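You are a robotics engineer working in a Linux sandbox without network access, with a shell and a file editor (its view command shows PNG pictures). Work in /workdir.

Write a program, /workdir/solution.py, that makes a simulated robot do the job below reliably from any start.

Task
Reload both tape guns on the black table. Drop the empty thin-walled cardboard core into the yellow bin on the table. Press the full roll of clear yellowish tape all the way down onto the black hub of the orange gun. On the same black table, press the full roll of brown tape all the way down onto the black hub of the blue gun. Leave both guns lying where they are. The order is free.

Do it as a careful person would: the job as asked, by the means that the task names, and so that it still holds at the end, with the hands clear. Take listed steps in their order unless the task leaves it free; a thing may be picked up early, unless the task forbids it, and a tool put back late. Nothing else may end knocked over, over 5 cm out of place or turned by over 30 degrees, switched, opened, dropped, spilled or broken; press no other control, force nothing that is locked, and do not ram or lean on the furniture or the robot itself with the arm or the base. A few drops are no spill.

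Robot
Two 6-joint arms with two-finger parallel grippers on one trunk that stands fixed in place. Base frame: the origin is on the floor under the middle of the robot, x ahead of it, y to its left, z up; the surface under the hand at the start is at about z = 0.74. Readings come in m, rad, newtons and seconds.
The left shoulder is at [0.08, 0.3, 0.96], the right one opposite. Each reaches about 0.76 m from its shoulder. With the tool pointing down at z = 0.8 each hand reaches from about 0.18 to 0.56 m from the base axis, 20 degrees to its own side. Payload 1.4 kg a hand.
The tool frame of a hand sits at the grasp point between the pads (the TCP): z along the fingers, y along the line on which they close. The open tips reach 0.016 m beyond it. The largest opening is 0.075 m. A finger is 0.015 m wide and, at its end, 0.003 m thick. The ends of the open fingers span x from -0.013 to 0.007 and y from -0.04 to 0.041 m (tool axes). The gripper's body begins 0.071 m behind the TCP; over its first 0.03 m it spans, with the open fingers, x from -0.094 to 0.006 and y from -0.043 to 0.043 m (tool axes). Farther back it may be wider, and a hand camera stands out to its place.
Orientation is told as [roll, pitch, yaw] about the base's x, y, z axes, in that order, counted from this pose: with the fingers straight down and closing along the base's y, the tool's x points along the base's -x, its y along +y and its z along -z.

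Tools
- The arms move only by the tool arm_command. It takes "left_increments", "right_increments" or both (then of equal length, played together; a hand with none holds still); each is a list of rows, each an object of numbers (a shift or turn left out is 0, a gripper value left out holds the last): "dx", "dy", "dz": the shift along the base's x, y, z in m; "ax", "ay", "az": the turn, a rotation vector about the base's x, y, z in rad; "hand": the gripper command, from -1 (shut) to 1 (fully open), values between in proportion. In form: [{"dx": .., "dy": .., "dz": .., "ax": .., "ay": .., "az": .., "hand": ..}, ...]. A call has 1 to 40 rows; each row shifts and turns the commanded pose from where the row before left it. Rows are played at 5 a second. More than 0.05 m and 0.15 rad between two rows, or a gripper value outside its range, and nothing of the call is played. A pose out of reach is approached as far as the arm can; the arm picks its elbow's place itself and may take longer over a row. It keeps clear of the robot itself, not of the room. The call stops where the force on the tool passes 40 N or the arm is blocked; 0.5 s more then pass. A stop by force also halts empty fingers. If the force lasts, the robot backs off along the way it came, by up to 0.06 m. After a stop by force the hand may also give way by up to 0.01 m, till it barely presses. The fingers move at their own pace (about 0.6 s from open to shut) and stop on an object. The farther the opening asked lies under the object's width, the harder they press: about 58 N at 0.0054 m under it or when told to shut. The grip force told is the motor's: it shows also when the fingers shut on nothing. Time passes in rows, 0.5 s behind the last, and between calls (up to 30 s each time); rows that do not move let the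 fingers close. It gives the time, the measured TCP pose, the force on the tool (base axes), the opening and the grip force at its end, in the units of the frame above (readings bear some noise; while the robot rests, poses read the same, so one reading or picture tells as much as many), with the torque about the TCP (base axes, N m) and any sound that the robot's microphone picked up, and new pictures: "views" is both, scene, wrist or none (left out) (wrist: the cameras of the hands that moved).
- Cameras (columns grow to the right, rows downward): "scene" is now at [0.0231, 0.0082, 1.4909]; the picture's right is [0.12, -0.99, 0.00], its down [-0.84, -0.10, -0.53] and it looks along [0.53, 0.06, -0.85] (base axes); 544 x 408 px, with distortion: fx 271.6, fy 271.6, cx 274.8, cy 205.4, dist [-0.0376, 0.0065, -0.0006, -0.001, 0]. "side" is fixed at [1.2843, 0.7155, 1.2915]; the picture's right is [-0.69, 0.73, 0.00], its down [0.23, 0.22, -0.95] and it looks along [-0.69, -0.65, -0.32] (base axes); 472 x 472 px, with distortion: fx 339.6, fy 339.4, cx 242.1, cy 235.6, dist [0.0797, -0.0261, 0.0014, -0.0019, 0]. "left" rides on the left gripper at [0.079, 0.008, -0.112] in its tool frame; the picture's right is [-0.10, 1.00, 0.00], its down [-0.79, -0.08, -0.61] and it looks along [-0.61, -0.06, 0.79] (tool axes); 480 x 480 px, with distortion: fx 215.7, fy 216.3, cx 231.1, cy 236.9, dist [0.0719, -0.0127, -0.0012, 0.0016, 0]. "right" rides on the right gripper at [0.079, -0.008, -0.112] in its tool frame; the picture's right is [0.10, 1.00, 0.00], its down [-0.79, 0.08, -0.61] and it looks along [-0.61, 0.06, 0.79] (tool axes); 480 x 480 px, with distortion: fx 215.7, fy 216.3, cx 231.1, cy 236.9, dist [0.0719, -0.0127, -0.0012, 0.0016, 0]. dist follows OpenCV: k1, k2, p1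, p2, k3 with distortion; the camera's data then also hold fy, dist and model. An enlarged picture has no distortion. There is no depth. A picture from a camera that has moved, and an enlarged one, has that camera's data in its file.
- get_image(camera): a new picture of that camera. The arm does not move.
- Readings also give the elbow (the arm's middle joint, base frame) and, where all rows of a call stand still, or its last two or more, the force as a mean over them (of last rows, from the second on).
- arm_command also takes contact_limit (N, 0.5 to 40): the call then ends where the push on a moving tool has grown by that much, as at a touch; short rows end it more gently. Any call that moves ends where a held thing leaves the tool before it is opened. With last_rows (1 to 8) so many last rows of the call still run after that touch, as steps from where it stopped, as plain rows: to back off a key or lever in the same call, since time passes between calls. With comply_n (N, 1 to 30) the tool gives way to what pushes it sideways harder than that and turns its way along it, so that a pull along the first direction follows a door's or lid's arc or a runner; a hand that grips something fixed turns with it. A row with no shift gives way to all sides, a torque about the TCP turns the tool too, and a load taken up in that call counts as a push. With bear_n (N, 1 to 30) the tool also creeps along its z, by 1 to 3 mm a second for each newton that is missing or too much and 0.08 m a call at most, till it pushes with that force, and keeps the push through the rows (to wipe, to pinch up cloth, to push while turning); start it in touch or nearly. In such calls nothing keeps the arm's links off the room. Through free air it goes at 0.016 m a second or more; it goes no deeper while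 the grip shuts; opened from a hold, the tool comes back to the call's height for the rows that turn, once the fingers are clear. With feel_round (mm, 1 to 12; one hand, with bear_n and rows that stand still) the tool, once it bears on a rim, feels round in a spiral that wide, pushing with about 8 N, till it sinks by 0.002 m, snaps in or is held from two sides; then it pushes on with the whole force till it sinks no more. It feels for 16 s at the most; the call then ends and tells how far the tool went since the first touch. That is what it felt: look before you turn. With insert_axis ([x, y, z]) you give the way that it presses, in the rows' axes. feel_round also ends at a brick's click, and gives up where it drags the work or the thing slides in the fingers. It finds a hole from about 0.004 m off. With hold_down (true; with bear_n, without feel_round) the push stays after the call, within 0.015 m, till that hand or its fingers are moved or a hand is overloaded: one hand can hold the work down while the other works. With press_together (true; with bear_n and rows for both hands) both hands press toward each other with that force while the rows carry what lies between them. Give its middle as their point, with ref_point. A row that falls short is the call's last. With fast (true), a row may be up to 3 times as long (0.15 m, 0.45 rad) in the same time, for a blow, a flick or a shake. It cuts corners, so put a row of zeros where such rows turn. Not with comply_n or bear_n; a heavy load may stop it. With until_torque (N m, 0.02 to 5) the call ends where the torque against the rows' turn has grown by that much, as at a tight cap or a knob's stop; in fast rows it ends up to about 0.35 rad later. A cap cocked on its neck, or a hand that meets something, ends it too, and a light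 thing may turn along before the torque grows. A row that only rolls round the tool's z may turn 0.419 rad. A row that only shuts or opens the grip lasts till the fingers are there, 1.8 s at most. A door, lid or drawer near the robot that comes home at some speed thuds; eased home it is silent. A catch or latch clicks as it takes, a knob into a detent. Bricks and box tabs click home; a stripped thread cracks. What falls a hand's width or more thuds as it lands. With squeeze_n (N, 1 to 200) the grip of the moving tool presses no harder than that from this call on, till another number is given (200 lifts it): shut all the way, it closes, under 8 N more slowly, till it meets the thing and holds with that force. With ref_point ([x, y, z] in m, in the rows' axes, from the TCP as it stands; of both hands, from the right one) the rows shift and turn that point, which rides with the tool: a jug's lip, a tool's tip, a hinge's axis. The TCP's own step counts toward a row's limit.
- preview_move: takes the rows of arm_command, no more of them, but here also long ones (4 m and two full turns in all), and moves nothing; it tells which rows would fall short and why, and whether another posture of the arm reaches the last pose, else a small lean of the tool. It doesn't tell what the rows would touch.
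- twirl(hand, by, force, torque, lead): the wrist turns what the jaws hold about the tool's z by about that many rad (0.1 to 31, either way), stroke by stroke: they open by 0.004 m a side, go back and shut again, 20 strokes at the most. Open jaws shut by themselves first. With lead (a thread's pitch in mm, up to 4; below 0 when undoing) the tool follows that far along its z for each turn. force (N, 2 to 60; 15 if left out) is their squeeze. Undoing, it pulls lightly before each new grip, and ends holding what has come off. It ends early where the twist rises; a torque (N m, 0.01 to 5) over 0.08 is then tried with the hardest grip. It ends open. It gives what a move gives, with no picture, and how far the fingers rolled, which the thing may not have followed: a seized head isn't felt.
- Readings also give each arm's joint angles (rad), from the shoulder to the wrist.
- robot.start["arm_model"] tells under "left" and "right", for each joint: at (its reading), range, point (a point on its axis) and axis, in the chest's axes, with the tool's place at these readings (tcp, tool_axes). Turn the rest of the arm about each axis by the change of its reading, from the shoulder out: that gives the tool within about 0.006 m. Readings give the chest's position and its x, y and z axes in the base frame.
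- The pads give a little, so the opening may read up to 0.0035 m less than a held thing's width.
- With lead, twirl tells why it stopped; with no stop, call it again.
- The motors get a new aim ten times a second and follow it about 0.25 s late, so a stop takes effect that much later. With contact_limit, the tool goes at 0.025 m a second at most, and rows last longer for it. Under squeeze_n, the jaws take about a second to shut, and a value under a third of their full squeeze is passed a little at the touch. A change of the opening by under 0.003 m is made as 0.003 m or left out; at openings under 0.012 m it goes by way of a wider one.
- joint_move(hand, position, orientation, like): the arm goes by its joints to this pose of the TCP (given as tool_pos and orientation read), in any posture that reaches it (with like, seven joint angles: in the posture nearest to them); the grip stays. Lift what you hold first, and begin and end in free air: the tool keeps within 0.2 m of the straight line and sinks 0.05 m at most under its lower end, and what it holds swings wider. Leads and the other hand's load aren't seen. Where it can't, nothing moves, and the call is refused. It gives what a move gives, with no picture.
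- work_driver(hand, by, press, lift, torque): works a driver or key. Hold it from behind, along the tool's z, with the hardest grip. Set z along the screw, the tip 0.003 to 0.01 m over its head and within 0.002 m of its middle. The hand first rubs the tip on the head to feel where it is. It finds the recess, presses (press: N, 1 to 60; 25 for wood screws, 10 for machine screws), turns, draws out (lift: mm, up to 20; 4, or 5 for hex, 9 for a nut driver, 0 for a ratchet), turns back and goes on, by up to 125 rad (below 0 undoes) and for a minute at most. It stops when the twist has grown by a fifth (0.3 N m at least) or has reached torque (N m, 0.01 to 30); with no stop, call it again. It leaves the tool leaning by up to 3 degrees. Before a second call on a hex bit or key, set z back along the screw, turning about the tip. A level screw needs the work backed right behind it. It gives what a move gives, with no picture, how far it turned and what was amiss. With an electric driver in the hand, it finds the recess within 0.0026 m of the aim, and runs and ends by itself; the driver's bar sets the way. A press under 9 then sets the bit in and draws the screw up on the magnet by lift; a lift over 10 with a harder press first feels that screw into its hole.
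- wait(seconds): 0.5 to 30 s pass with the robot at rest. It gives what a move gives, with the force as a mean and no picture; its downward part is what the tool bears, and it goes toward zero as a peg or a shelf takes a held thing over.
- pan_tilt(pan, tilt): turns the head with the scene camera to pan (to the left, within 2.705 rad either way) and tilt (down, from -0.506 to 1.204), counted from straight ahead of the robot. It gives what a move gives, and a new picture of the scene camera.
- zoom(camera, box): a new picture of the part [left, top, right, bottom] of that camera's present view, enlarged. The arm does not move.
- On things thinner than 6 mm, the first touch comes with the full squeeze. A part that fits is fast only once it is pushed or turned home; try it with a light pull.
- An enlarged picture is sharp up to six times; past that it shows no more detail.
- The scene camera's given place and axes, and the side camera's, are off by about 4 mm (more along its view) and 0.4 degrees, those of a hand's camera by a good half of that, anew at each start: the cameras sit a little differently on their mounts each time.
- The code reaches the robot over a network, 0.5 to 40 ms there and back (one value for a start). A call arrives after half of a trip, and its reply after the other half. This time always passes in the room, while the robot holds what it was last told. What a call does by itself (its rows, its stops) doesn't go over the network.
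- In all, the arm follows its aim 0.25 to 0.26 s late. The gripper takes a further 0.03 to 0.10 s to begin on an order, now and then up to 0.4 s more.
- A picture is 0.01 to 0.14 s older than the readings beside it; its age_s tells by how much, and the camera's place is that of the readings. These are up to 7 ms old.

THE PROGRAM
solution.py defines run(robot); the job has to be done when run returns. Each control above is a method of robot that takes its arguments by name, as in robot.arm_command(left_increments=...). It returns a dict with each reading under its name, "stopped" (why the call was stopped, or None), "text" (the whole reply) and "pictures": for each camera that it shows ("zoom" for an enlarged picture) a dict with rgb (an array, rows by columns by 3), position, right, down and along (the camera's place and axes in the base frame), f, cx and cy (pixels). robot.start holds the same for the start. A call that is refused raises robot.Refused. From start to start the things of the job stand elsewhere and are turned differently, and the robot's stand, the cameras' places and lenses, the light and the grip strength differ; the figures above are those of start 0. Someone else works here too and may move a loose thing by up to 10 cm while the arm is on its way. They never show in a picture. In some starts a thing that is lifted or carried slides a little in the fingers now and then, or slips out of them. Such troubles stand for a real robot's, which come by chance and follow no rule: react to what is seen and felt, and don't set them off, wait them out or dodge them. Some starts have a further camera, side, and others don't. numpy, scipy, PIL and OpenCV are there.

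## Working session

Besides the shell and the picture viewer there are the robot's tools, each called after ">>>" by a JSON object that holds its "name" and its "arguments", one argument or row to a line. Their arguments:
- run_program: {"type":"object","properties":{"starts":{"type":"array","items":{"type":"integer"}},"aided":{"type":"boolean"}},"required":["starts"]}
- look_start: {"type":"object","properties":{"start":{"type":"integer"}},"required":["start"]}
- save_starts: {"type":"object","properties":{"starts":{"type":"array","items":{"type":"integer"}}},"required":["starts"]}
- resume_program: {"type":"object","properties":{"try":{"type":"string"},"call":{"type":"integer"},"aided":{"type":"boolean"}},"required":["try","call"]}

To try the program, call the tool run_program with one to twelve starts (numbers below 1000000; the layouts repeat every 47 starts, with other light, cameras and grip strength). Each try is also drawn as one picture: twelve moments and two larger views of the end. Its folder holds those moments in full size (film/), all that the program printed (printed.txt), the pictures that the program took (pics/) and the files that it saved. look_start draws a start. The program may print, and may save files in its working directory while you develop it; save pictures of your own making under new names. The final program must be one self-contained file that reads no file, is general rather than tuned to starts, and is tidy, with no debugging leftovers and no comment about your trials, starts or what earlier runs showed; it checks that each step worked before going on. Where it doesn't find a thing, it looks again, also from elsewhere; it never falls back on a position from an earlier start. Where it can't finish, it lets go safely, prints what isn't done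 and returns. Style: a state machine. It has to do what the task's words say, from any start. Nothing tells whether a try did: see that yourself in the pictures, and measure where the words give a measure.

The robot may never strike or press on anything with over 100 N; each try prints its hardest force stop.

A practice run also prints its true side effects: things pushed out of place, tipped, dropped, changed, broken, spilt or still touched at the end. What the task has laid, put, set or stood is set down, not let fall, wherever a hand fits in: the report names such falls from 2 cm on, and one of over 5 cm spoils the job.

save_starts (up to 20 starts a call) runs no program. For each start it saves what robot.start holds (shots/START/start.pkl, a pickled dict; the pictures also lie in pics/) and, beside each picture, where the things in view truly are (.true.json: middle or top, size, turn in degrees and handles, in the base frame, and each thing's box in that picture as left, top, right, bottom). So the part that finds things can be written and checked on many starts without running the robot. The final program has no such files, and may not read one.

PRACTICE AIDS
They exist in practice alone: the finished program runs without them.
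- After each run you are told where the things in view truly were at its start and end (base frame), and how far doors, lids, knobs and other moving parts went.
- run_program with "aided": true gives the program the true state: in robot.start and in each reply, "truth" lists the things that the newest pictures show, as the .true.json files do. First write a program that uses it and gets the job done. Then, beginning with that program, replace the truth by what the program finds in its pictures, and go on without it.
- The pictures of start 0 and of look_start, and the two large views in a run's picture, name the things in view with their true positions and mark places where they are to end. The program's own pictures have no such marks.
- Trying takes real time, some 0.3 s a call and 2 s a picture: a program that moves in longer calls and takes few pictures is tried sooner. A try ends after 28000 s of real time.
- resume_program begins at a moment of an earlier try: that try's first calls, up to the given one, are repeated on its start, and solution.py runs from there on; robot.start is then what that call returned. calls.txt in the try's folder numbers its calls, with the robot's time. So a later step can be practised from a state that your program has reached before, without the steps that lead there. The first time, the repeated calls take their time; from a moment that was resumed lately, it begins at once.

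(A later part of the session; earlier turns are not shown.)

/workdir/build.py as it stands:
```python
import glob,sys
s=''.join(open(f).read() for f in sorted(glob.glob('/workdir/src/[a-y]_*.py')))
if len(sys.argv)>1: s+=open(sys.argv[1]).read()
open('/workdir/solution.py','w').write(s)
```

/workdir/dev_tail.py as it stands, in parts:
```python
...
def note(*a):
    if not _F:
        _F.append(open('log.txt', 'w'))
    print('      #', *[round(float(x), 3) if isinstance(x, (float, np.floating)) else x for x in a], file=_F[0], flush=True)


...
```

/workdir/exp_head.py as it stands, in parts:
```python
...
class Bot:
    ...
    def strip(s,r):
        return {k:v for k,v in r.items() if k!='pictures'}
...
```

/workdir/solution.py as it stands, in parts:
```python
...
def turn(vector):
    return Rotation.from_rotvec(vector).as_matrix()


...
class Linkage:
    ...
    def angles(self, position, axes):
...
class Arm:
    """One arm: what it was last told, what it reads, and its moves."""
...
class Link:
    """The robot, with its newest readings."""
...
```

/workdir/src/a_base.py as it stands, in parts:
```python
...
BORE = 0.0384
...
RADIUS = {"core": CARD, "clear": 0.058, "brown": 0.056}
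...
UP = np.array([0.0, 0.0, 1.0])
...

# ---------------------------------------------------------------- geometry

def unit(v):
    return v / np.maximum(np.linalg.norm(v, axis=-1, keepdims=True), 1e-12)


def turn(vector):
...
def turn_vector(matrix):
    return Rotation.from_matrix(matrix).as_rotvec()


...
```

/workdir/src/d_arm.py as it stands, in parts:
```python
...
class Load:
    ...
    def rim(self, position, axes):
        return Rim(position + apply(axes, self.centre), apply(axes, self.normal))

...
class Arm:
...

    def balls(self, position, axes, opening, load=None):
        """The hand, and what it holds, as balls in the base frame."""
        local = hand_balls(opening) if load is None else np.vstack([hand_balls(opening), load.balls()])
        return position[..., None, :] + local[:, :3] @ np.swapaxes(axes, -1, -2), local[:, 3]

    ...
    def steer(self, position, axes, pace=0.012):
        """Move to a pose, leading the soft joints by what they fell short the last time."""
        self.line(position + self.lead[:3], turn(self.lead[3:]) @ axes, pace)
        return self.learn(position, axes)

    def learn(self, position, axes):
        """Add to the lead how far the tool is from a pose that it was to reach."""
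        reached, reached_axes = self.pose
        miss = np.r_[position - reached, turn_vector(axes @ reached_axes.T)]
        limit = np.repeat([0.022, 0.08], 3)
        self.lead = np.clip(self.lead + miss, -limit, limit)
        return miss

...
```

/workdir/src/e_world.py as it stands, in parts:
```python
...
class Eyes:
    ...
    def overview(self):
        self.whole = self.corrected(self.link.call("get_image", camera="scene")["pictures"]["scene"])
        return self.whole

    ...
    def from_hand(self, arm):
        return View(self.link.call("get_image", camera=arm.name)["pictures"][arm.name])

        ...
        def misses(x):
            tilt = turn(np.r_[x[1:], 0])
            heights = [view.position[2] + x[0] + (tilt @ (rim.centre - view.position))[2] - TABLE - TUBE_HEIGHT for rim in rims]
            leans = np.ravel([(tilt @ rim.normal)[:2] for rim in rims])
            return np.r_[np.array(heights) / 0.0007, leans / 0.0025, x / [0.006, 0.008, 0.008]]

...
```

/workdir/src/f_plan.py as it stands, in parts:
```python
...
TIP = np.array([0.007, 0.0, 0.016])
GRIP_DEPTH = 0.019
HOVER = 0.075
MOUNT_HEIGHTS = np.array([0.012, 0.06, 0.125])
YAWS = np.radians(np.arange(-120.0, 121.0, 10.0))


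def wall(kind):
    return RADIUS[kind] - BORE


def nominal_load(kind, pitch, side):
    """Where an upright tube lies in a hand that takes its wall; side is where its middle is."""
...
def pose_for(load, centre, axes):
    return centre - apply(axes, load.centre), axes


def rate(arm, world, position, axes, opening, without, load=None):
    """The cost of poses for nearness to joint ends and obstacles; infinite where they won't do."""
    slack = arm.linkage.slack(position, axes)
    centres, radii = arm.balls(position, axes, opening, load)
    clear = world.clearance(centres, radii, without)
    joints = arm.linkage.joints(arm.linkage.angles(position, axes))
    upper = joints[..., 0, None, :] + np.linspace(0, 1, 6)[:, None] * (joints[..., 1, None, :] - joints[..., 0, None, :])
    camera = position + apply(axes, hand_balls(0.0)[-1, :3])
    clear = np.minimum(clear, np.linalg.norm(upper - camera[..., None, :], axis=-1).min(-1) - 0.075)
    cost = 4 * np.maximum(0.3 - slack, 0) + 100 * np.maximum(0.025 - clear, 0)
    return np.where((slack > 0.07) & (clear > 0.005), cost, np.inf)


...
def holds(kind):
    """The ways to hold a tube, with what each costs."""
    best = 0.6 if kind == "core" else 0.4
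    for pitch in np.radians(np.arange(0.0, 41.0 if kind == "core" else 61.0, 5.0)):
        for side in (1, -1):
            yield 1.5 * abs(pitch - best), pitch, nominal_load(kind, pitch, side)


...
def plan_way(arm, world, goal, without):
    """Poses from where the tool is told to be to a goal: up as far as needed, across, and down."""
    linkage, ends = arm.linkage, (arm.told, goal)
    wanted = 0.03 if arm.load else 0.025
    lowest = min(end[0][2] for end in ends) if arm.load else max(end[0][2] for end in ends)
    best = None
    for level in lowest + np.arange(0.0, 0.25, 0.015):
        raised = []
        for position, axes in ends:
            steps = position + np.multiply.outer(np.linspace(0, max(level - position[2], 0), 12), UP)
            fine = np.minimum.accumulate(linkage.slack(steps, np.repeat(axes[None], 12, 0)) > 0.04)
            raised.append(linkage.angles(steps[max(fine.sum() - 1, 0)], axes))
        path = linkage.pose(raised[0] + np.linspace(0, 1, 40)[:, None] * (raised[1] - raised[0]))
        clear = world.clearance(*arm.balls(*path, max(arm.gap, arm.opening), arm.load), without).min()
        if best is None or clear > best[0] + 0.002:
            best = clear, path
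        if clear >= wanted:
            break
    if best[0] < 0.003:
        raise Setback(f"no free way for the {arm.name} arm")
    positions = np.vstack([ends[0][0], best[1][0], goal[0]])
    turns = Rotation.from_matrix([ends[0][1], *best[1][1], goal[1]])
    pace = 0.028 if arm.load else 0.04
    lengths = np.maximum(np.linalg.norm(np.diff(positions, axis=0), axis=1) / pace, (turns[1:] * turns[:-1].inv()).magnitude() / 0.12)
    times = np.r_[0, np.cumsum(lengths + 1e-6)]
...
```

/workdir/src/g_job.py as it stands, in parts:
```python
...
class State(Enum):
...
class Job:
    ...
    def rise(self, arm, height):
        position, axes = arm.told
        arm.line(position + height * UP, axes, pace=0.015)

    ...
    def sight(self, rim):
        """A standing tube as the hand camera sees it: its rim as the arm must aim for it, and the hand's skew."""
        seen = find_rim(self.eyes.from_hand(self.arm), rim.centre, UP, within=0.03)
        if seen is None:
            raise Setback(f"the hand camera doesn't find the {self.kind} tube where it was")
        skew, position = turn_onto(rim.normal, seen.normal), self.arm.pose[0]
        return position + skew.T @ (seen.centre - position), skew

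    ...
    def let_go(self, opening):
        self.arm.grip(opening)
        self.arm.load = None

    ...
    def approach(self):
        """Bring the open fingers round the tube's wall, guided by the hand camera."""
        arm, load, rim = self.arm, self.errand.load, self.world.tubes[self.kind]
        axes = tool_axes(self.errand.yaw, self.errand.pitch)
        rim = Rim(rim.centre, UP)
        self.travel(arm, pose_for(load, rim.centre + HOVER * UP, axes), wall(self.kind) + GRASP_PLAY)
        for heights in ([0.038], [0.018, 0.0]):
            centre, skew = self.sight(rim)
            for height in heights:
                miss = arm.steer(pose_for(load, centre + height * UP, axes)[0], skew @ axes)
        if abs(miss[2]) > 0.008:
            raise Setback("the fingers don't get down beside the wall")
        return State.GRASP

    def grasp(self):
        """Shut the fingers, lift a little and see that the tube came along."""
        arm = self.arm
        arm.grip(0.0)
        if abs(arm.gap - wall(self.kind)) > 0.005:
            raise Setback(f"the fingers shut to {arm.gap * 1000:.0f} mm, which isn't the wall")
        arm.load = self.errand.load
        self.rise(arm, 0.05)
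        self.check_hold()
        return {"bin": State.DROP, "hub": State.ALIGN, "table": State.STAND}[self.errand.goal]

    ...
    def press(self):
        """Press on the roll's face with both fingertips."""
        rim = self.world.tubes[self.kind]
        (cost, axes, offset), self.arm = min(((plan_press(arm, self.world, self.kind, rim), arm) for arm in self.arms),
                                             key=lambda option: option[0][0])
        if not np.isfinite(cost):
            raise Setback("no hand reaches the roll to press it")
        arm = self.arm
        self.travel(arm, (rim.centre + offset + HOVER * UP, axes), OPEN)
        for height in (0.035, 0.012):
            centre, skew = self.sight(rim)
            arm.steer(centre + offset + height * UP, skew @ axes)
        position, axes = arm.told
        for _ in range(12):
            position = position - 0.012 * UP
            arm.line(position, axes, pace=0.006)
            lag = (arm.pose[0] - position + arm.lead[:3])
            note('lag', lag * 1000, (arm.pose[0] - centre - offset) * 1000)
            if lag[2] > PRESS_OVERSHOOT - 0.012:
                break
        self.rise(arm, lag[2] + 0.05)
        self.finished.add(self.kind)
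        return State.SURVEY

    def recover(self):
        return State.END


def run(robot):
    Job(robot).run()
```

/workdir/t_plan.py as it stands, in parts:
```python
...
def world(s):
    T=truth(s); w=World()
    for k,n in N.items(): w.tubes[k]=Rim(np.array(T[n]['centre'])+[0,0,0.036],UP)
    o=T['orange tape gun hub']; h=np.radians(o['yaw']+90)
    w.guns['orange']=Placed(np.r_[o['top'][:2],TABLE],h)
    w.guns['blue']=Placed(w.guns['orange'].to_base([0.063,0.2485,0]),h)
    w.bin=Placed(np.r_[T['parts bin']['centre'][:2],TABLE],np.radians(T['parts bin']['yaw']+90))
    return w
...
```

```bash
cd /workdir && cat > t_lag.py <<'E'
from solution import *
import pickle,sys
np.set_printoptions(suppress=True,linewidth=220,precision=1)
class R: pass
run=sys.argv[1]; s=int(run.split('start')[1])%47
r=R(); r.start=pickle.load(open(f'shots/{s}/start.pkl','rb')); L=Link(r)
arms={n:Arm(L,n) for n in ('left','right')}
LOG=pickle.load(open(f'runs/{run}/log.pkl','rb'))
prev={n:a.linkage.angles(*a.pose) for n,a in arms.items()}
for i,(name,k,rep) in enumerate(LOG):
    if name!='arm_command' or 'left_tool_pos' not in rep: continue
    L.reply=rep
    for n,a in arms.items():
        if n+'_increments' in k:
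            p,Q=a.told; q0=a.linkage.angles(p,Q)
            for row in k[n+'_increments']:
                p=p+[row.get(c,0) for c in ('dx','dy','dz')]; Q=turn([row.get(c,0) for c in ('ax','ay','az')])@Q
            a.told=p,Q; q=a.linkage.angles(p,Q); m=a.linkage.angles(*a.pose)
            f=lambda v:' '.join('%6.1f'%x for x in np.clip(v*1000,-999,999))
            print('%3d %s dcmd[%s] dact[%s] act-cmd[%s] gap %.3f'%(i+1,n[0],f(q-q0),f(m-prev[n]),f(m-q),a.gap))
            prev[n]=m
E
python3 t_lag.py 009_start0; python3 t_lag.py 006_start0
```

```text
  1 l dcmd[ 999.0 -344.8   91.8  258.0    7.0   -4.8] dact[ 999.0 -337.0   91.1  255.9   14.0   -4.5] act-cmd[  -6.7    7.7   -0.7   -2.0    7.0    0.3] gap 0.075
  2 r dcmd[-999.0 -347.8   91.0  259.8    7.0    2.7] dact[-999.0 -342.2   85.1  269.1    7.0    1.6] act-cmd[   3.9    5.6   -5.9    9.3   -0.0   -1.1] gap 0.075
  9 r dcmd[ 999.0 -149.8  643.0 -999.0   90.7 -108.6] dact[ 999.0 -158.9  637.0 -999.0   87.0 -103.8] act-cmd[   2.5   -3.6  -12.0    8.2   -3.7    3.6] gap 0.030
 11 r dcmd[  10.6  100.6  112.1 -212.6  -16.4   -3.3] dact[   5.6   89.1  116.3 -203.1   -6.1   -2.8] act-cmd[  -2.5  -15.1   -7.7   17.7    6.5    4.2] gap 0.030
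 13 r dcmd[   6.1   74.9   33.5 -113.0  -11.0    0.2] dact[   6.5   75.9   38.1 -120.1   -9.8   -1.4] act-cmd[  -2.1  -14.1   -3.1   10.6    7.8    2.6] gap 0.030
 14 r dcmd[  -0.4   65.8   20.3  -84.6   -1.3    1.5] dact[   0.8   68.6   22.8  -89.6   -2.7    0.4] act-cmd[  -1.0  -11.3   -0.7    5.5    6.4    1.5] gap 0.030
 15 r dcmd[   0.0    0.0    0.0    0.0    0.0    0.0] dact[   1.1   -0.1    0.5   -2.7   -2.5    1.0] act-cmd[   0.1  -11.4   -0.1    2.8    3.9    2.5] gap 0.005
 16 r dcmd[   0.0 -174.3  -78.3  252.7    0.0    0.0] dact[  -1.4 -155.8  -65.3  246.2    0.1   -3.3] act-cmd[  -1.3    7.2   12.9   -3.6    4.1   -0.9] gap 0.005
 18 r dcmd[-522.8  999.0 -999.0 -113.1  -58.7  109.7] dact[-515.9  999.0 -999.0  -87.0  -64.9  103.0] act-cmd[   5.6   -6.8   -3.6   22.5   -2.1   -7.6] gap 0.005
 22 r dcmd[ -13.9   13.4   63.7  -89.2   10.3    6.3] dact[ -14.0    7.8   66.0  -99.6    4.8    9.5] act-cmd[   5.5  -12.4   -1.4   12.0   -7.6   -4.4] gap 0.005
 23 r dcmd[   0.0   29.5   31.4  -47.1    5.6   -3.4] dact[  -1.2   28.9   24.5  -43.4    6.1   -2.2] act-cmd[   4.2  -12.9   -8.3   15.7   -7.1   -3.2] gap 0.005
 24 r dcmd[   0.0    0.0    0.0    0.0    0.0    0.0] dact[  -0.2    0.1    0.2   -0.3    0.2   -0.0] act-cmd[   4.0  -12.8   -8.1   15.4   -6.9   -3.2] gap 0.030
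 25 r dcmd[   0.0  -44.7  -73.0  117.7    0.0    0.0] dact[  -0.7   -3.1  -70.4  110.5    0.7    0.1] act-cmd[   3.4   28.8   -5.4    8.2   -6.3   -3.1] gap 0.030
 27 r dcmd[-999.0 -998.4  917.4  999.0  -19.1   -2.3] dact[-999.0 -999.0  917.0  999.0   -9.9   -6.0] act-cmd[   0.2   11.5   -5.8   -7.6    3.0   -6.8] gap 0.030
 37 l dcmd[-999.0  839.3 -809.5 -726.0  -56.7   67.7] dact[-999.0  850.3 -824.4 -708.1  -60.1   65.7] act-cmd[  -0.4   18.7  -15.6   15.9    3.6   -1.7] gap 0.046
 38 l dcmd[   0.0    0.0    0.0    0.0    0.0    0.0] dact[  -0.8    0.1   -1.0    0.9   -0.1    0.2] act-cmd[  -1.2   18.8  -16.6   16.8    3.4   -1.6] gap 0.046
 40 l dcmd[ -29.7  -29.7  158.6 -202.2   14.0  -24.3] dact[ -25.2  -23.4  151.2 -194.6    9.5  -18.6] act-cmd[   3.3   25.0  -23.9   24.4   -1.1    4.2] gap 0.046
 42 l dcmd[  -5.3   11.4   49.4  -67.6    3.9   -7.4] dact[  -3.3   -2.7   56.5  -74.8   -2.0   -4.0] act-cmd[   5.3   10.9  -16.7   17.2   -7.0    7.6] gap 0.046
 43 l dcmd[  -2.0   38.4   20.7  -44.9    5.6   -3.5] dact[  -6.7    6.2   41.2  -65.9   10.5   -9.1] act-cmd[   0.6  -21.3    3.8   -3.8   -2.2    2.1] gap 0.046
  2 l dcmd[ 619.0 -173.7  -17.6  196.3   -1.6  619.1] dact[ 609.8 -160.9  -12.8  188.9    8.1  607.8] act-cmd[  -9.2   12.8    4.8   -7.4    9.7  -11.3] gap 0.075
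  3 r dcmd[  32.6 -467.4  659.4 -621.8   64.6 -121.2] dact[  30.8 -456.7  647.9 -613.2   58.9 -120.2] act-cmd[  -1.9   10.7  -11.6    8.6   -5.7    1.1] gap 0.053
  4 r dcmd[   0.0   93.6   89.0 -182.6    0.0    0.0] dact[  -2.0   76.3   89.8 -180.8    3.4   -4.6] act-cmd[  -3.9   -6.7  -10.8   10.4   -2.3   -3.5] gap 0.053
  5 r dcmd[   0.0   91.0   50.7 -141.7    0.0    0.0] dact[   0.9   81.7   56.8 -137.4   -0.1   -0.2] act-cmd[  -3.0  -16.0   -4.7   14.7   -2.4   -3.7] gap 0.053
  7 r dcmd[   0.0    0.0    0.0    0.0    0.0    0.0] dact[   1.1    2.4    3.5   -7.0   -0.8    2.0] act-cmd[  -1.8  -13.7   -1.2    7.7   -3.2   -1.7] gap 0.021
  9 r dcmd[   0.0 -263.5 -297.4  561.0    0.0    0.0] dact[  -0.4 -231.4 -276.3  564.4   -6.7   -4.5] act-cmd[  -2.3   18.5   19.9   11.1   -9.9   -6.1] gap 0.021
 11 r dcmd[ 554.6  789.1 -999.0  255.5  -13.0   28.2] dact[ 548.9  758.6 -999.0  244.6  -21.8   26.6] act-cmd[  -8.0  -12.0   45.4    0.3  -18.6   -7.8] gap 0.021
 13 r dcmd[   0.0    2.0   75.9  -77.9    0.0    0.0] dact[   0.7    6.9   47.3  -53.2    0.2    1.6] act-cmd[  -7.3   -7.2   16.8   25.0  -18.4   -6.2] gap 0.021
 15 r dcmd[  19.4   41.6  -11.1  -31.2   -8.2   17.6] dact[  21.2   58.8   -5.9  -39.8   -1.0   10.8] act-cmd[  -5.5   10.1   22.1   16.4  -11.2  -13.1] gap 0.021
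 17 r dcmd[  -2.4   15.9   32.4  -48.2    1.0   -2.1] dact[   1.0   20.1    5.3  -34.5   -0.8   -0.6] act-cmd[  -2.1   14.3   -5.0   30.1  -13.0  -11.5] gap 0.021
 19 r dcmd[   0.0    7.2   27.6  -34.8    0.0    0.0] dact[   0.2   -6.5   23.9  -19.8   -3.9    0.3] act-cmd[  -1.9    0.5   -8.7   45.1  -16.9  -11.2] gap 0.021
 21 r dcmd[   0.0    8.6   25.3  -33.9    0.0    0.0] dact[  -0.3   -5.3   13.1  -12.7    1.6   -0.1] act-cmd[  -2.2  -13.4  -20.8   66.3  -15.3  -11.3] gap 0.021
 23 r dcmd[   0.0   10.0   23.1  -33.0    0.0    0.0] dact[  -0.5   17.1   46.1  -63.1    1.2   -0.5] act-cmd[  -2.7   -6.3    2.2   36.2  -14.1  -11.8] gap 0.021
 25 r dcmd[   0.0   11.2   21.0  -32.2    0.0    0.0] dact[   0.2    8.8    9.2  -16.0    0.7    0.1] act-cmd[  -2.5   -8.7   -9.6   52.5  -13.4  -11.7] gap 0.021
 27 r dcmd[   0.0   12.4   19.0  -31.5    0.0    0.0] dact[   0.4   15.2   24.5  -40.4    2.9    0.4] act-cmd[  -2.1   -5.9   -4.1   43.5  -10.4  -11.3] gap 0.021
 29 r dcmd[   0.0   13.6   17.1  -30.7    0.0    0.0] dact[  -0.2    7.1    2.4  -14.0    5.5   -0.0] act-cmd[  -2.4  -12.4  -18.8   60.2   -4.9  -11.4] gap 0.021
 31 r dcmd[   0.0   14.7   15.3  -30.0    0.0    0.0] dact[   0.2   -0.3    7.3  -14.8    2.6    0.5] act-cmd[  -2.1  -27.4  -26.7   75.3   -2.3  -10.8] gap 0.021
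```

```bash
cd /workdir && python3 - <<'E'
def sub(f,a,b):
    s=open(f).read(); assert a in s,(f,a); open(f,'w').write(s.replace(a,b))
sub('src/f_plan.py',"yield 1.5 * abs(pitch - best)","yield 2.5 * abs(pitch - best)")
sub('src/f_plan.py',"    return np.where((slack > 0.07)","    cost += 2 * np.maximum(np.linalg.norm(position - arm.linkage.base, axis=-1) - 0.45, 0)\n    return np.where((slack > 0.07)")
sub('src/f_plan.py',"    wanted = 0.03 if arm.load else 0.025\n","")
sub('src/f_plan.py',"if clear >= wanted:","if clear >= WAY_CLEARANCE:")
sub('src/f_plan.py',"HOVER = 0.075\n","HOVER = 0.075\nWAY_CLEARANCE = 0.045\n")
sub('src/d_arm.py',"np.repeat([0.022, 0.08], 3)","np.repeat([0.028, 0.1], 3)")
sub('src/d_arm.py','''    def learn(self''','''    def settle(self, position, axes, within=0.003):
        """Steer to a pose until the tool is there; gives what it still misses."""
        for _ in range(4):
            miss = self.steer(position, axes)
            if abs(miss[:3]).max() < within:
                break
        return miss

    def learn(self''')
sub('src/g_job.py','''        for heights in ([0.038], [0.018, 0.0]):
            centre, skew = self.sight(rim)
            for height in heights:
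                miss = arm.steer(pose_for(load, centre + height * UP, axes)[0], skew @ axes)
        if abs(miss[2]) > 0.008:
''','''        for height, within in ((0.04, 0.005), (0.0, 0.003)):
            centre, skew = self.sight(rim)
            note('bias', (centre - rim.centre) * 1000, np.degrees(turn_vector(skew)))
            miss = arm.settle(pose_for(load, centre + height * UP, axes)[0], skew @ axes, within)
            note('miss', miss * 1000, arm.lead * 1000)
        if abs(miss[2]) > 0.008:
''')
sub('src/g_job.py',"            arm.steer(centre + offset + height * UP, skew @ axes)","            arm.settle(centre + offset + height * UP, skew @ axes, 0.005)")
E
python3 build.py dev_tail.py
```

```text
(no output)
```

>>> {"name": "run_program", "arguments": {
  "starts": [0],
  "aided": true
}}

```text
start 0: the program ran to its end; ended at 183 s after 154 calls; force stops 0; side effects: none; picture: runs/010_start0/film.png
truly, at the start (base frame, m): empty tape core middle [0.326, -0.071, 0.776], turned 119.0 degrees; parts bin middle [0.828, -0.247, 0.802], turned 33.0 degrees; clear tape roll middle [0.357, -0.237, 0.776], turned -28.0 degrees; orange tape gun hub top [0.447, 0.022, 0.746], turned -90.0 degrees; brown tape stock roll middle [0.294, 0.394, 0.776], turned 152.0 degrees; blue tape gun hub top [0.51, 0.27, 0.747], turned -90.0 degrees; blue gun brake knob middle [0.51, 0.27, 0.823], turned to 0.0 degrees (shut 0.0, open 180.0); blue gun hub middle [0.51, 0.27, 0.777], turned to -0.1 degrees (shut 0.0, open 360.0); blue gun hub spring middle [0.528, 0.301, 0.778], slid to -0.0 (shut 0.0, open 0.004); blue gun wiper middle [0.509, 0.152, 0.782], turned to -0.0 degrees (shut -20.0, open 50.0); orange gun wiper middle [0.446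, -0.096, 0.782], turned to 0.0 degrees (shut -20.0, open 50.0); blue gun roller middle [0.574, 0.172, 0.782], turned to 1.9 degrees (shut 0.0, open 360.0); blue gun tape guide middle [0.601, 0.19, 0.786], turned to -0.2 degrees (shut 0.0, open 38.0); blue tape gun middle [0.6, 0.232, 0.782], turned -90.0 degrees; orange gun roller middle [0.511, -0.076, 0.782], turned to -0.0 degrees (shut 0.0, open 360.0); orange gun hub spring middle [0.465, 0.053, 0.778], slid to -0.0 (shut 0.0, open 0.004)
truly, at the end (base frame, m): empty tape core middle [0.844, -0.224, 0.78], turned 90.0 degrees; parts bin middle [0.828, -0.247, 0.802], turned 33.0 degrees; clear tape roll middle [0.443, 0.025, 0.782], turned 10.0 degrees; orange tape gun hub top [0.443, 0.025, 0.746], turned -91.0 degrees; brown tape stock roll middle [0.51, 0.27, 0.782], turned 164.0 degrees; blue tape gun hub top [0.51, 0.269, 0.746], turned -90.0 degrees
truly, parts that move: blue gun brake knob turns from 0 (shut) to 180 (open) degrees: 0 at the start, 0 to 0 on the way, 0 at the end; blue gun hub turns from 0 (shut) to 360 (open) degrees: -0.1 at the start, -0.9 to -0.1 on the way, -0.8 at the end; blue gun hub spring slides from 0 (shut) to 4 (open) mm: -0 at the start, -0 to 1.7 on the way, 1.2 at the end; blue gun wiper turns from -20 (shut) to 50 (open) degrees: -0 at the start, -0 to -0 on the way, 0 at the end; orange gun wiper turns from -20 (shut) to 50 (open) degrees: 0 at the start, 0 to 0 on the way, 0 at the end; blue gun roller turns from 0 (shut) to 360 (open) degrees: 1.9 at the start, 1.9 to 1.9 on the way, 1.9 at the end; blue gun tape guide turns from 0 (shut) to 38 (open) degrees: -0.2 at the start, -0.2 to -0.2 on the way, -0.2 at the end; orange gun roller turns from 0 (shut) to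 360 (open) degrees: -0 at the start, -0 to -0 on the way, -0 at the end
```

```bash
cd /workdir && grep -v 'zoom scene\|get_image\|cpu' runs/010_start0/log.txt | sed -n '/DROP/,$p' | sed 's/^ *# //' | cut -c1-200
```

```text
===== DROP core
17 arm_command r n29 t32.2 pos[0.7908, -0.2525, 0.964] gap 0.0048 F[-6.8, -0.5, -0.1]
   TRUE core [0.81, -0.208, 0.94] t43 yNone
21 arm_command r n3 t33.6 pos[0.794, -0.2639, 0.9547] gap 0.0048 F[-2.3, 0.8, 1.6]
   TRUE core [0.815, -0.22, 0.932] t45 yNone
22 arm_command r n4 t34.9 pos[0.7924, -0.2634, 0.9288] gap 0.0048 F[1.1, 0.5, 2.5]
   TRUE core [0.814, -0.22, 0.906] t45 yNone
23 arm_command r n4 t36.4 pos[0.7927, -0.2632, 0.9289] gap 0.0296 F[0.5, 1.1, 2.5]
   TRUE core [0.844, -0.224, 0.78] t0 yNone
24 arm_command r n4 t37.7 pos[0.793, -0.2637, 0.9406] gap 0.0296 F[-0.8, 0.1, -2.5]
===== SURVEY core
26 arm_command r n33 t44.9 pos[0.0951, -0.5596, 0.9756] gap 0.0296 F[1.3, -3.1, 0.9]
27 pan_tilt {'pan': 0.0, 'tilt': 0.95}
world {'clear': ([362.3, -234.7, 812.0], np.float64(0.0)), 'brown': ([300.8, 396.7, 811.4], np.float64(0.0))} {'orange': [453.0, 24.0], 'blue': [517.5, 273.0]} ([0.839, -0.251], 120)
===== CHOOSE core
errand clear right pitch 25.0 yaw 12.192 cost 0.646 hub load [-5.3 47.2  0.8] [-24.2   0.  -51.9]
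===== APPROACH clear
36 arm_command r n22 t53.5 pos[0.3676, -0.2837, 0.8877] gap 0.0456 F[0.0, 0.4, 1.2]
bias [-3.3 -1.9 -3.4] [-1.  -0.1  0. ]
38 arm_command r n5 t55.2 pos[0.3646, -0.2819, 0.8482] gap 0.0456 F[1.8, -0.4, 1.6]
miss [-0.6 -1.9 -1.1 -7.9 -0.7 -3. ] [-1.  -0.  -3.3 -7.   8.3  2.1]
bias [-3.7 -2.4 -3.7] [-0.8 -0.3  0. ]
40 arm_command r n5 t56.8 pos[0.365, -0.2839, 0.8068] gap 0.0456 F[1.9, 1.1, 0.2]
miss [-1.5 -0.4  0.  -1.5 -6.6 -1.3] [-2.5 -0.4 -3.2 -8.5  1.7  0.8]
===== GRASP clear
41 arm_command r n4 t58.7 pos[0.3643, -0.2846, 0.8053] gap 0.0207 F[-2.2, 0.2, 0.7]
   TRUE clear [0.358, -0.237, 0.776] t0 yNone
42 arm_command r n5 t60.2 pos[0.3512, -0.2871, 0.8407] gap 0.0207 F[0.6, 0.3, -6.3]
   TRUE clear [0.343, -0.241, 0.811] t3 yNone
load [-5.7 44.8 -2.8] [-24.1   0.2 -52. ] depth 22.482
===== ALIGN clear
44 arm_command r n20 t64.9 pos[0.483, -0.0152, 0.9412] gap 0.0207 F[2.9, 1.0, -0.6]
   TRUE clear [0.449, 0.016, 0.91] t3 yNone
47 arm_command r n3 t66.4 pos[0.4789, -0.0104, 0.9136] gap 0.0207 F[7.0, 4.6, -2.4]
   TRUE clear [0.445, 0.02, 0.881] t2 yNone
0.122 [ -2.5  -2.3 104.6] [1.3 1. ] 0.811 [  2.9   7.9  21.8  53.3 -42.4   2.2]
49 arm_command r n2 t67.4 pos[0.4777, -0.0115, 0.912] gap 0.0207 F[3.8, 2.0, -3.0]
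   TRUE clear [0.444, 0.02, 0.88] t1 yNone
0.105 [ -3.3  -2.7 103.1] [0.4 0.4] 0.789 [  5.   10.1  23.8  59.7 -49.6   3.3]
51 arm_command r n2 t68.7 pos[0.4798, -0.01, 0.8998] gap 0.0207 F[-0.7, -1.1, -4.7]
   TRUE clear [0.446, 0.022, 0.868] t0 yNone
0.092 [-1.1  0.1 91.3] [-0.2 -0.3] 0.767 [  5.7  10.8  24.8  55.7 -46.8   3.3]
53 arm_command r n2 t69.8 pos[0.4818, -0.0078, 0.8995] gap 0.0207 F[3.8, 1.3, -2.5]
   TRUE clear [0.449, 0.024, 0.867] t1 yNone
0.082 [ 2.2  2.4 91.1] [-0.8 -0.7] 0.8 [  5.1   8.8  15.9  42.8 -33.3   2.6]
===== MOUNT clear
left 69.423 lag 0.0 [0. 0.]
55 arm_command r n4 t71.2 pos[0.4784, -0.0106, 0.8838] gap 0.0207 F[4.8, 2.8, -1.8]
   TRUE clear [0.445, 0.021, 0.852] t0 yNone
left 53.723 lag -3.7 [-3.4 -2.8]
56 arm_command r n4 t72.5 pos[0.4788, -0.0103, 0.8765] gap 0.0207 F[2.0, 1.0, -3.0]
   TRUE clear [0.445, 0.022, 0.844] t1 yNone
left 46.423 lag 1.0 [-3.  -2.5]
57 arm_command r n4 t73.8 pos[0.4796, -0.0099, 0.8693] gap 0.0207 F[0.5, 0.5, -0.7]
   TRUE clear [0.447, 0.022, 0.838] t1 yNone
left 39.223 lag 5.8 [-2.2 -2.1]
58 arm_command r n4 t75.2 pos[0.4796, -0.01, 0.8664] gap 0.0207 F[3.9, 2.8, 2.0]
   TRUE clear [0.446, 0.022, 0.835] t2 yNone | Ohub [0.447, 0.023, 0.746] tNone y-90.0
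left 36.323 lag 14.9 [-2.2 -2.2]
59 arm_command r n4 t76.5 pos[0.4788, -0.0097, 0.8536] gap 0.0207 F[0.4, -0.8, 1.0]
   TRUE clear [0.446, 0.022, 0.822] t2 yNone
left 23.523 lag 14.1 [-3.  -1.9]
60 arm_command r n4 t77.8 pos[0.479, -0.0101, 0.8404] gap 0.0207 F[-1.3, -0.8, 0.3]
   TRUE clear [0.446, 0.022, 0.809] t2 yNone
left 10.323 lag 12.9 [-2.8 -2.3]
61 arm_command r n3 t78.9 pos[0.4791, -0.0097, 0.8308] gap 0.0207 F[-0.9, 0.0, 0.5]
   TRUE clear [0.446, 0.022, 0.8] t2 yNone
left 0.723 lag 13.623 [-2.7 -1.9]
[ 0.5  1.3 22.9] [-1.5 -1.4]
63 arm_command r n2 t79.9 pos[0.4776, -0.0115, 0.8316] gap 0.0207 F[-5.8, -2.6, -3.3]
   TRUE clear [0.445, 0.02, 0.8] t1 yNone | Ohub [0.445, 0.02, 0.746] tNone y-89.0
64 arm_command r n4 t81.4 pos[0.4831, -0.0066, 0.8388] gap 0.0357 F[0.0, -1.3, -1.2]
   TRUE clear [0.443, 0.025, 0.782] t0 yNone | Ohub [0.443, 0.025, 0.746] tNone y-91.0
65 arm_command r n5 t82.9 pos[0.4845, -0.0052, 0.8963] gap 0.0357 F[-1.6, -1.4, -2.3]
===== SURVEY clear
66 arm_command r n31 t89.7 pos[0.094, -0.5604, 0.9727] gap 0.0357 F[0.3, -2.1, 0.0]
67 pan_tilt {'pan': 0.0, 'tilt': 0.95}
world {'brown': ([300.8, 396.8, 811.3], np.float64(0.1)), 'clear': ([448.9, 27.1, 818.3], np.float64(0.1))} {'orange': [449.0, 27.0], 'blue': [517.5, 273.0]} ([0.839, -0.25], 121)
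===== CHOOSE clear
===== PRESS clear
76 arm_command l n27 t99.0 pos[0.431, 0.0422, 0.9177] gap 0.0751 F[-0.3, -0.5, 1.4]
78 arm_command l n5 t100.7 pos[0.419, 0.033, 0.8753] gap 0.0751 F[-1.7, 1.8, 1.0]
80 arm_command l n3 t101.9 pos[0.4189, 0.0296, 0.8553] gap 0.0751 F[-0.9, 0.6, 2.1]
81 arm_command l n4 t103.2 pos[0.419, 0.0284, 0.844] gap 0.0751 F[0.9, 1.9, 2.1]
lag [ 0.1 -1.2  0.7] [-0.3 -2.5  1.7]
82 arm_command l n4 t104.5 pos[0.4212, 0.0253, 0.8402] gap 0.0751 F[0.8, -0.9, 6.1]
lag [ 2.3 -4.3  8.9] [ 1.9 -5.6 -2.1]
83 arm_command l n4 t105.8 pos[0.4209, 0.025, 0.8394] gap 0.0751 F[-0.7, 0.4, 12.0]
lag [ 2.  -4.6 20.1] [ 1.6 -5.9 -2.9]
84 arm_command l n4 t107.1 pos[0.4211, 0.025, 0.8385] gap 0.0751 F[0.0, 0.9, 16.6]
lag [ 2.2 -4.6 31.2] [ 1.8 -5.9 -3.8]
85 arm_command l n7 t109.0 pos[0.4141, 0.0302, 0.8752] gap 0.0751 F[0.0, 0.3, -1.6]
===== SURVEY clear
86 arm_command l n28 t115.1 pos[0.0935, 0.5603, 0.975] gap 0.0751 F[-0.4, 3.0, 1.4]
87 pan_tilt {'pan': 0.0, 'tilt': 0.95}
world {'brown': ([300.8, 396.7, 811.4], np.float64(0.0)), 'clear': ([448.9, 27.0, 818.4], np.float64(0.1))} {'orange': [449.0, 27.0], 'blue': [517.5, 273.0]} ([0.839, -0.251], 121)
===== CHOOSE clear
errand brown left pitch 25.0 yaw -18.121 cost 0.349 hub load [ -5.3 -46.2   0.8] [-24.2   0.  -51.9]
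===== APPROACH brown
96 arm_command l n23 t124.1 pos[0.3112, 0.4439, 0.8879] gap 0.0439 F[-0.1, 0.5, 1.6]
bias [-9.3  2.5  4.2] [ 1.7 -0.7  0. ]
98 arm_command l n4 t125.5 pos[0.3014, 0.4428, 0.8542] gap 0.0439 F[-1.6, -2.4, 1.4]
miss [-0.4  1.9 -0.1  7.6 -0.6  4.9] [-1.3  0.2 -3.2 -3.9  4.9  3.7]
bias [-10.    4.2   4. ] [ 1.9 -0.6  0. ]
100 arm_command l n5 t127.2 pos[0.2998, 0.4463, 0.8117] gap 0.0439 F[0.9, 0.1, 1.4]
miss [ 0.5  0.2  2.1  6.3  2.2 -2.2] [-0.8  0.4 -1.1  2.4  7.1  1.5]
===== GRASP brown
101 arm_command l n4 t128.7 pos[0.3002, 0.4471, 0.8119] gap 0.0207 F[0.4, 0.6, 2.2]
   TRUE brown [0.291, 0.394, 0.776] t0 yNone
102 arm_command l n5 t130.2 pos[0.2928, 0.4444, 0.8517] gap 0.0207 F[0.5, -1.5, -6.1]
   TRUE brown [0.282, 0.391, 0.816] t2 yNone
load [ -3.  -47.2  -3.3] [-24.6  -0.3 -51.8] depth 21.977
===== ALIGN brown
104 arm_command l n17 t134.2 pos[0.5072, 0.3237, 0.936] gap 0.0207 F[-5.0, 0.8, -4.8]
   TRUE brown [0.503, 0.278, 0.898] t5 yNone
107 arm_command l n3 t135.6 pos[0.5146, 0.3172, 0.9248] gap 0.0207 F[6.0, -0.1, -2.7]
   TRUE brown [0.513, 0.271, 0.886] t1 yNone
0.122 [ -1.7  -0.9 112.4] [ 1.5 -0. ] 0.789 [  9.9  -4.   21.1 -16.9 -73.9  -2.8]
109 arm_command l n2 t136.5 pos[0.5141, 0.3168, 0.9184] gap 0.0207 F[1.3, 0.1, -2.9]
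   TRUE brown [0.513, 0.271, 0.879] t0 yNone
0.105 [  1.8   0.2 104.1] [-0.3 -0.1] 0.756 [ 10.1  -2.7  20.  -18.8 -71.5  -2.6]
111 arm_command l n3 t137.7 pos[0.5135, 0.317, 0.9098] gap 0.0207 F[2.4, 0.1, -3.1]
   TRUE brown [0.513, 0.271, 0.871] t1 yNone
0.092 [-0.3 -0.8 97.6] [-0.3 -0.1] 0.722 [  9.3  -2.9  16.5 -19.9 -61.6  -2.7]
113 arm_command l n3 t138.9 pos[0.5139, 0.3183, 0.9004] gap 0.0207 F[1.5, -0.4, -1.6]
   TRUE brown [0.514, 0.271, 0.862] t1 yNone
0.082 [ 0.9 -1.3 88.8] [-1.1  0.1] 0.778 [  9.6  -3.3  10.3 -22.2 -44.1  -5.6]
===== MOUNT brown
left 67.733 lag 0.0 [0. 0.]
115 arm_command l n4 t140.3 pos[0.5125, 0.319, 0.8912] gap 0.0207 F[-0.1, 0.1, -1.5]
   TRUE brown [0.512, 0.271, 0.852] t1 yNone
left 58.533 lag 2.8 [-1.4  0.7]
116 arm_command l n4 t141.6 pos[0.5106, 0.3186, 0.8779] gap 0.0207 F[-0.8, -0.4, -1.9]
   TRUE brown [0.51, 0.271, 0.839] t1 yNone | Bhub [0.51, 0.27, 0.746] tNone y-90.0
left 45.233 lag 1.5 [-3.3  0.3]
117 arm_command l n4 t142.9 pos[0.5104, 0.3185, 0.8673] gap 0.0207 F[-4.2, -0.4, -2.2]
   TRUE brown [0.51, 0.271, 0.829] t1 yNone | Bhub [0.51, 0.27, 0.747] tNone y-90.0
left 34.633 lag 2.9 [-3.5  0.2]
118 arm_command l n4 t144.3 pos[0.5105, 0.3178, 0.8576] gap 0.0207 F[-1.1, -0.8, 0.1]
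   TRUE brown [0.51, 0.271, 0.82] t1 yNone | Bhub [0.51, 0.27, 0.746] tNone y-90.0
left 24.933 lag 5.2 [-3.4 -0.5]
119 arm_command l n4 t145.6 pos[0.5106, 0.3183, 0.8462] gap 0.0207 F[-0.6, -0.8, 0.5]
   TRUE brown [0.51, 0.271, 0.808] t1 yNone
left 13.533 lag 5.8 [-3.3  0. ]
120 arm_command l n4 t146.9 pos[0.5105, 0.3179, 0.8342] gap 0.0207 F[-1.8, -0.4, 0.6]
   TRUE brown [0.51, 0.27, 0.797] t1 yNone | Bhub [0.51, 0.269, 0.746] tNone y-90.0
left 1.533 lag 5.8 [-3.4 -0.4]
[-1.3 -1.7 22. ] [-1.2  0.5]
122 arm_command l n2 t147.9 pos[0.5105, 0.318, 0.8345] gap 0.0207 F[-1.8, -0.9, -0.8]
123 arm_command l n4 t149.4 pos[0.5174, 0.318, 0.8388] gap 0.0337 F[-0.2, 0.4, -1.4]
   TRUE brown [0.51, 0.27, 0.782] t0 yNone
124 arm_command l n5 t150.9 pos[0.5213, 0.317, 0.8962] gap 0.0337 F[0.4, -0.1, -2.5]
===== SURVEY brown
125 arm_command l n21 t155.6 pos[0.0913, 0.5613, 0.9733] gap 0.0337 F[1.5, 3.5, 1.3]
126 pan_tilt {'pan': 0.0, 'tilt': 0.95}
world {'clear': ([448.8, 27.0, 818.5], np.float64(0.1)), 'brown': ([516.2, 271.9, 818.8], np.float64(0.1))} {'orange': [449.0, 27.0], 'blue': [517.0, 272.0]} ([0.84, -0.25], 121)
===== CHOOSE brown
===== PRESS brown
135 arm_command l n21 t164.7 pos[0.4892, 0.2741, 0.9177] gap 0.0748 F[0.5, -0.1, 1.7]
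137 arm_command l n5 t166.3 pos[0.4855, 0.2687, 0.8732] gap 0.0748 F[0.1, 0.5, 0.9]
139 arm_command l n3 t167.6 pos[0.4863, 0.2681, 0.8544] gap 0.0748 F[0.6, -0.3, 1.0]
140 arm_command l n4 t168.9 pos[0.4854, 0.2681, 0.8423] gap 0.0748 F[0.4, 1.2, 2.4]
lag [-0.9  0.  -0.1] [ 1.4 -0.2  1.4]
141 arm_command l n4 t170.2 pos[0.486, 0.2681, 0.8376] gap 0.0748 F[0.4, 0.2, 7.1]
lag [-0.3  0.   7.2] [ 2.  -0.2 -3.3]
142 arm_command l n4 t171.5 pos[0.4862, 0.2681, 0.8363] gap 0.0748 F[-1.4, 0.1, 12.7]
lag [-0.1  0.  17.9] [ 2.2 -0.2 -4.6]
143 arm_command l n4 t172.8 pos[0.4861, 0.2681, 0.8357] gap 0.0748 F[-1.6, 0.5, 17.6]
lag [-0.2  0.  29.3] [ 2.1 -0.2 -5.2]
144 arm_command l n7 t174.7 pos[0.4827, 0.2682, 0.8724] gap 0.0748 F[0.0, 0.5, -1.1]
===== SURVEY brown
145 arm_command l n22 t179.6 pos[0.0917, 0.5613, 0.9729] gap 0.0748 F[0.5, 3.3, 1.0]
146 pan_tilt {'pan': 0.0, 'tilt': 0.95}
world {'clear': ([448.8, 27.0, 818.5], np.float64(0.1)), 'brown': ([516.5, 271.9, 818.6], np.float64(0.1))} {'orange': [449.0, 27.0], 'blue': [517.0, 272.0]} ([0.838, -0.25], 123)
===== CHOOSE brown
```

View /workdir/runs/010_start0/film.png

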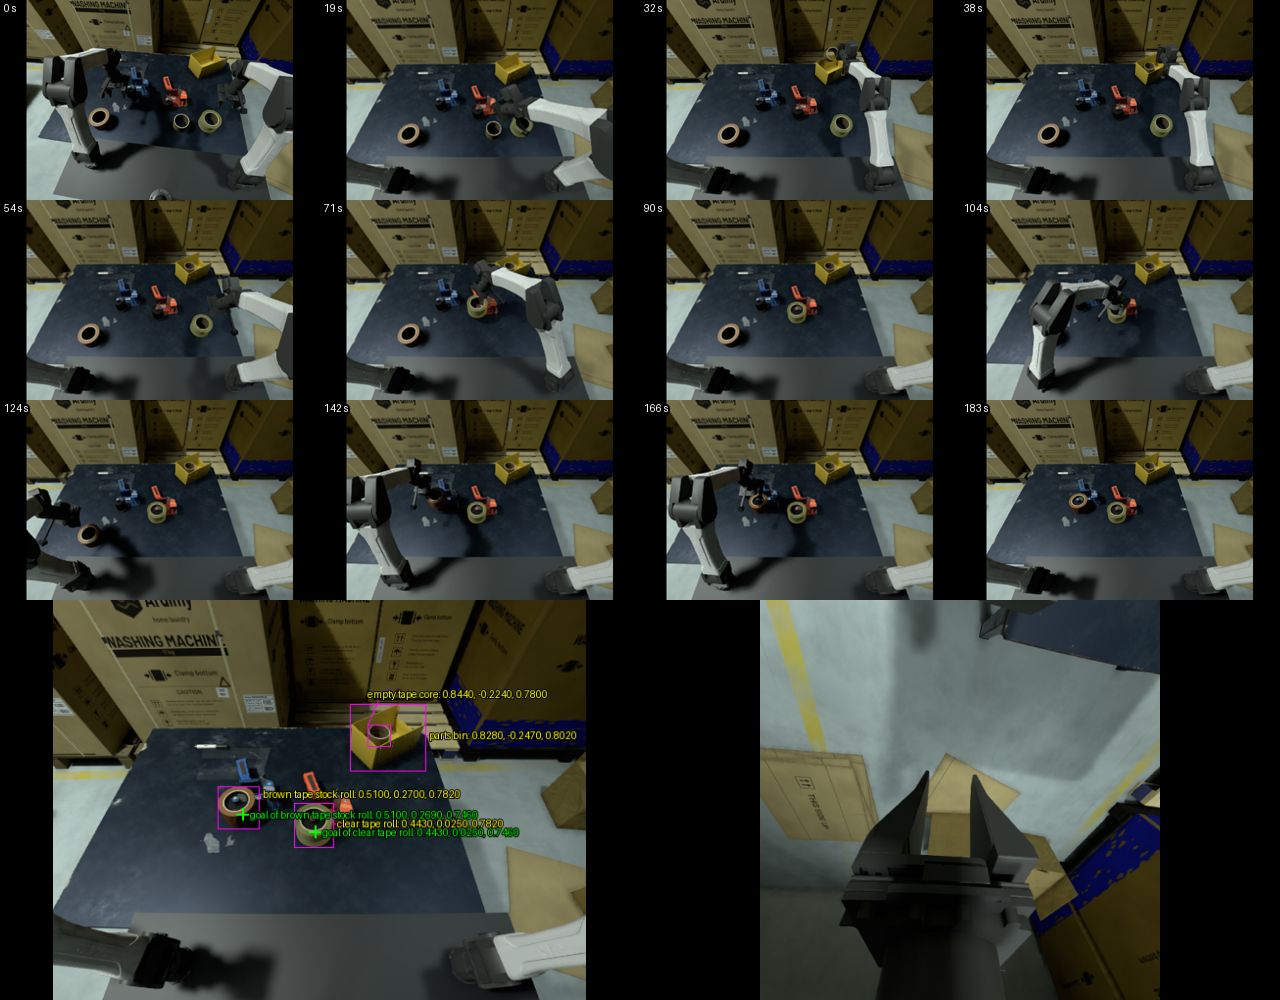

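```bash
cd /workdir && python3 - <<'E'
def sub(f,a,b):
    s=open(f).read(); assert a in s,(f,a); open(f,'w').write(s.replace(a,b))
sub('src/f_plan.py',"GRIP_DEPTH = 0.019","GRIP_DEPTH = 0.017")
sub('src/d_arm.py','''    def balls(self, position, axes, opening, load=None):''','''    def pinches(self, kind):
        """Whether the fingers are shut on something as thick as that tube's wall."""
        return self.opening == 0 and max(wall(kind) - 0.005, 0.002) < self.gap < wall(kind) + 0.005

    def balls(self, position, axes, opening, load=None):''')
sub('src/f_plan.py','''def wall(kind):
    return RADIUS[kind] - BORE


''','')
sub('src/a_base.py','''# ---------------------------------------------------------------- geometry
''','''# ---------------------------------------------------------------- geometry

def wall(kind):
    return RADIUS[kind] - BORE

''')
sub('src/g_job.py',"if abs(arm.gap - wall(self.kind)) > 0.005:","if not arm.pinches(self.kind):")
sub('src/g_job.py','''    def recover(self):
        return State.END
''','''    def recover(self):
        """Get the hand clear after a setback; a tube that is still held goes back to its place."""
        arm = self.arm
        if arm is None:
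            return State.SURVEY
        self.eyes.overview()
        self.eyes.from_hand(arm)
        if arm.load and arm.pinches(self.kind):
            self.rise(arm, 0.05)
            self.errand.spot = self.world.tubes[self.kind].foot
            return State.STAND
        self.let_go(max(arm.gap + 0.01, 0.03))
        self.rise(arm, 0.05)
        return State.SURVEY
''')
E
python3 build.py dev_tail.py
cat > summ.py <<'E'
import sys,glob,re
for d in sorted(glob.glob(f'/workdir/runs/{sys.argv[1]}_start*'),key=lambda d:int(d.split('start')[1])):
    try: L=[l.strip()[2:] for l in open(d+'/log.txt')]
    except Exception: print(d,'no log'); continue
    print('==',d.split('/')[-1],' '.join(l.split()[1][:4].lower() for l in L if l.startswith('=====') and 'CHOOSE' not in l))
    for i,l in enumerate(L):
        if l.startswith('SETBACK') or '!!' in l or 'Error' in l: print('    ',i+1,l[:250])
E
```

```text
(no output)
```

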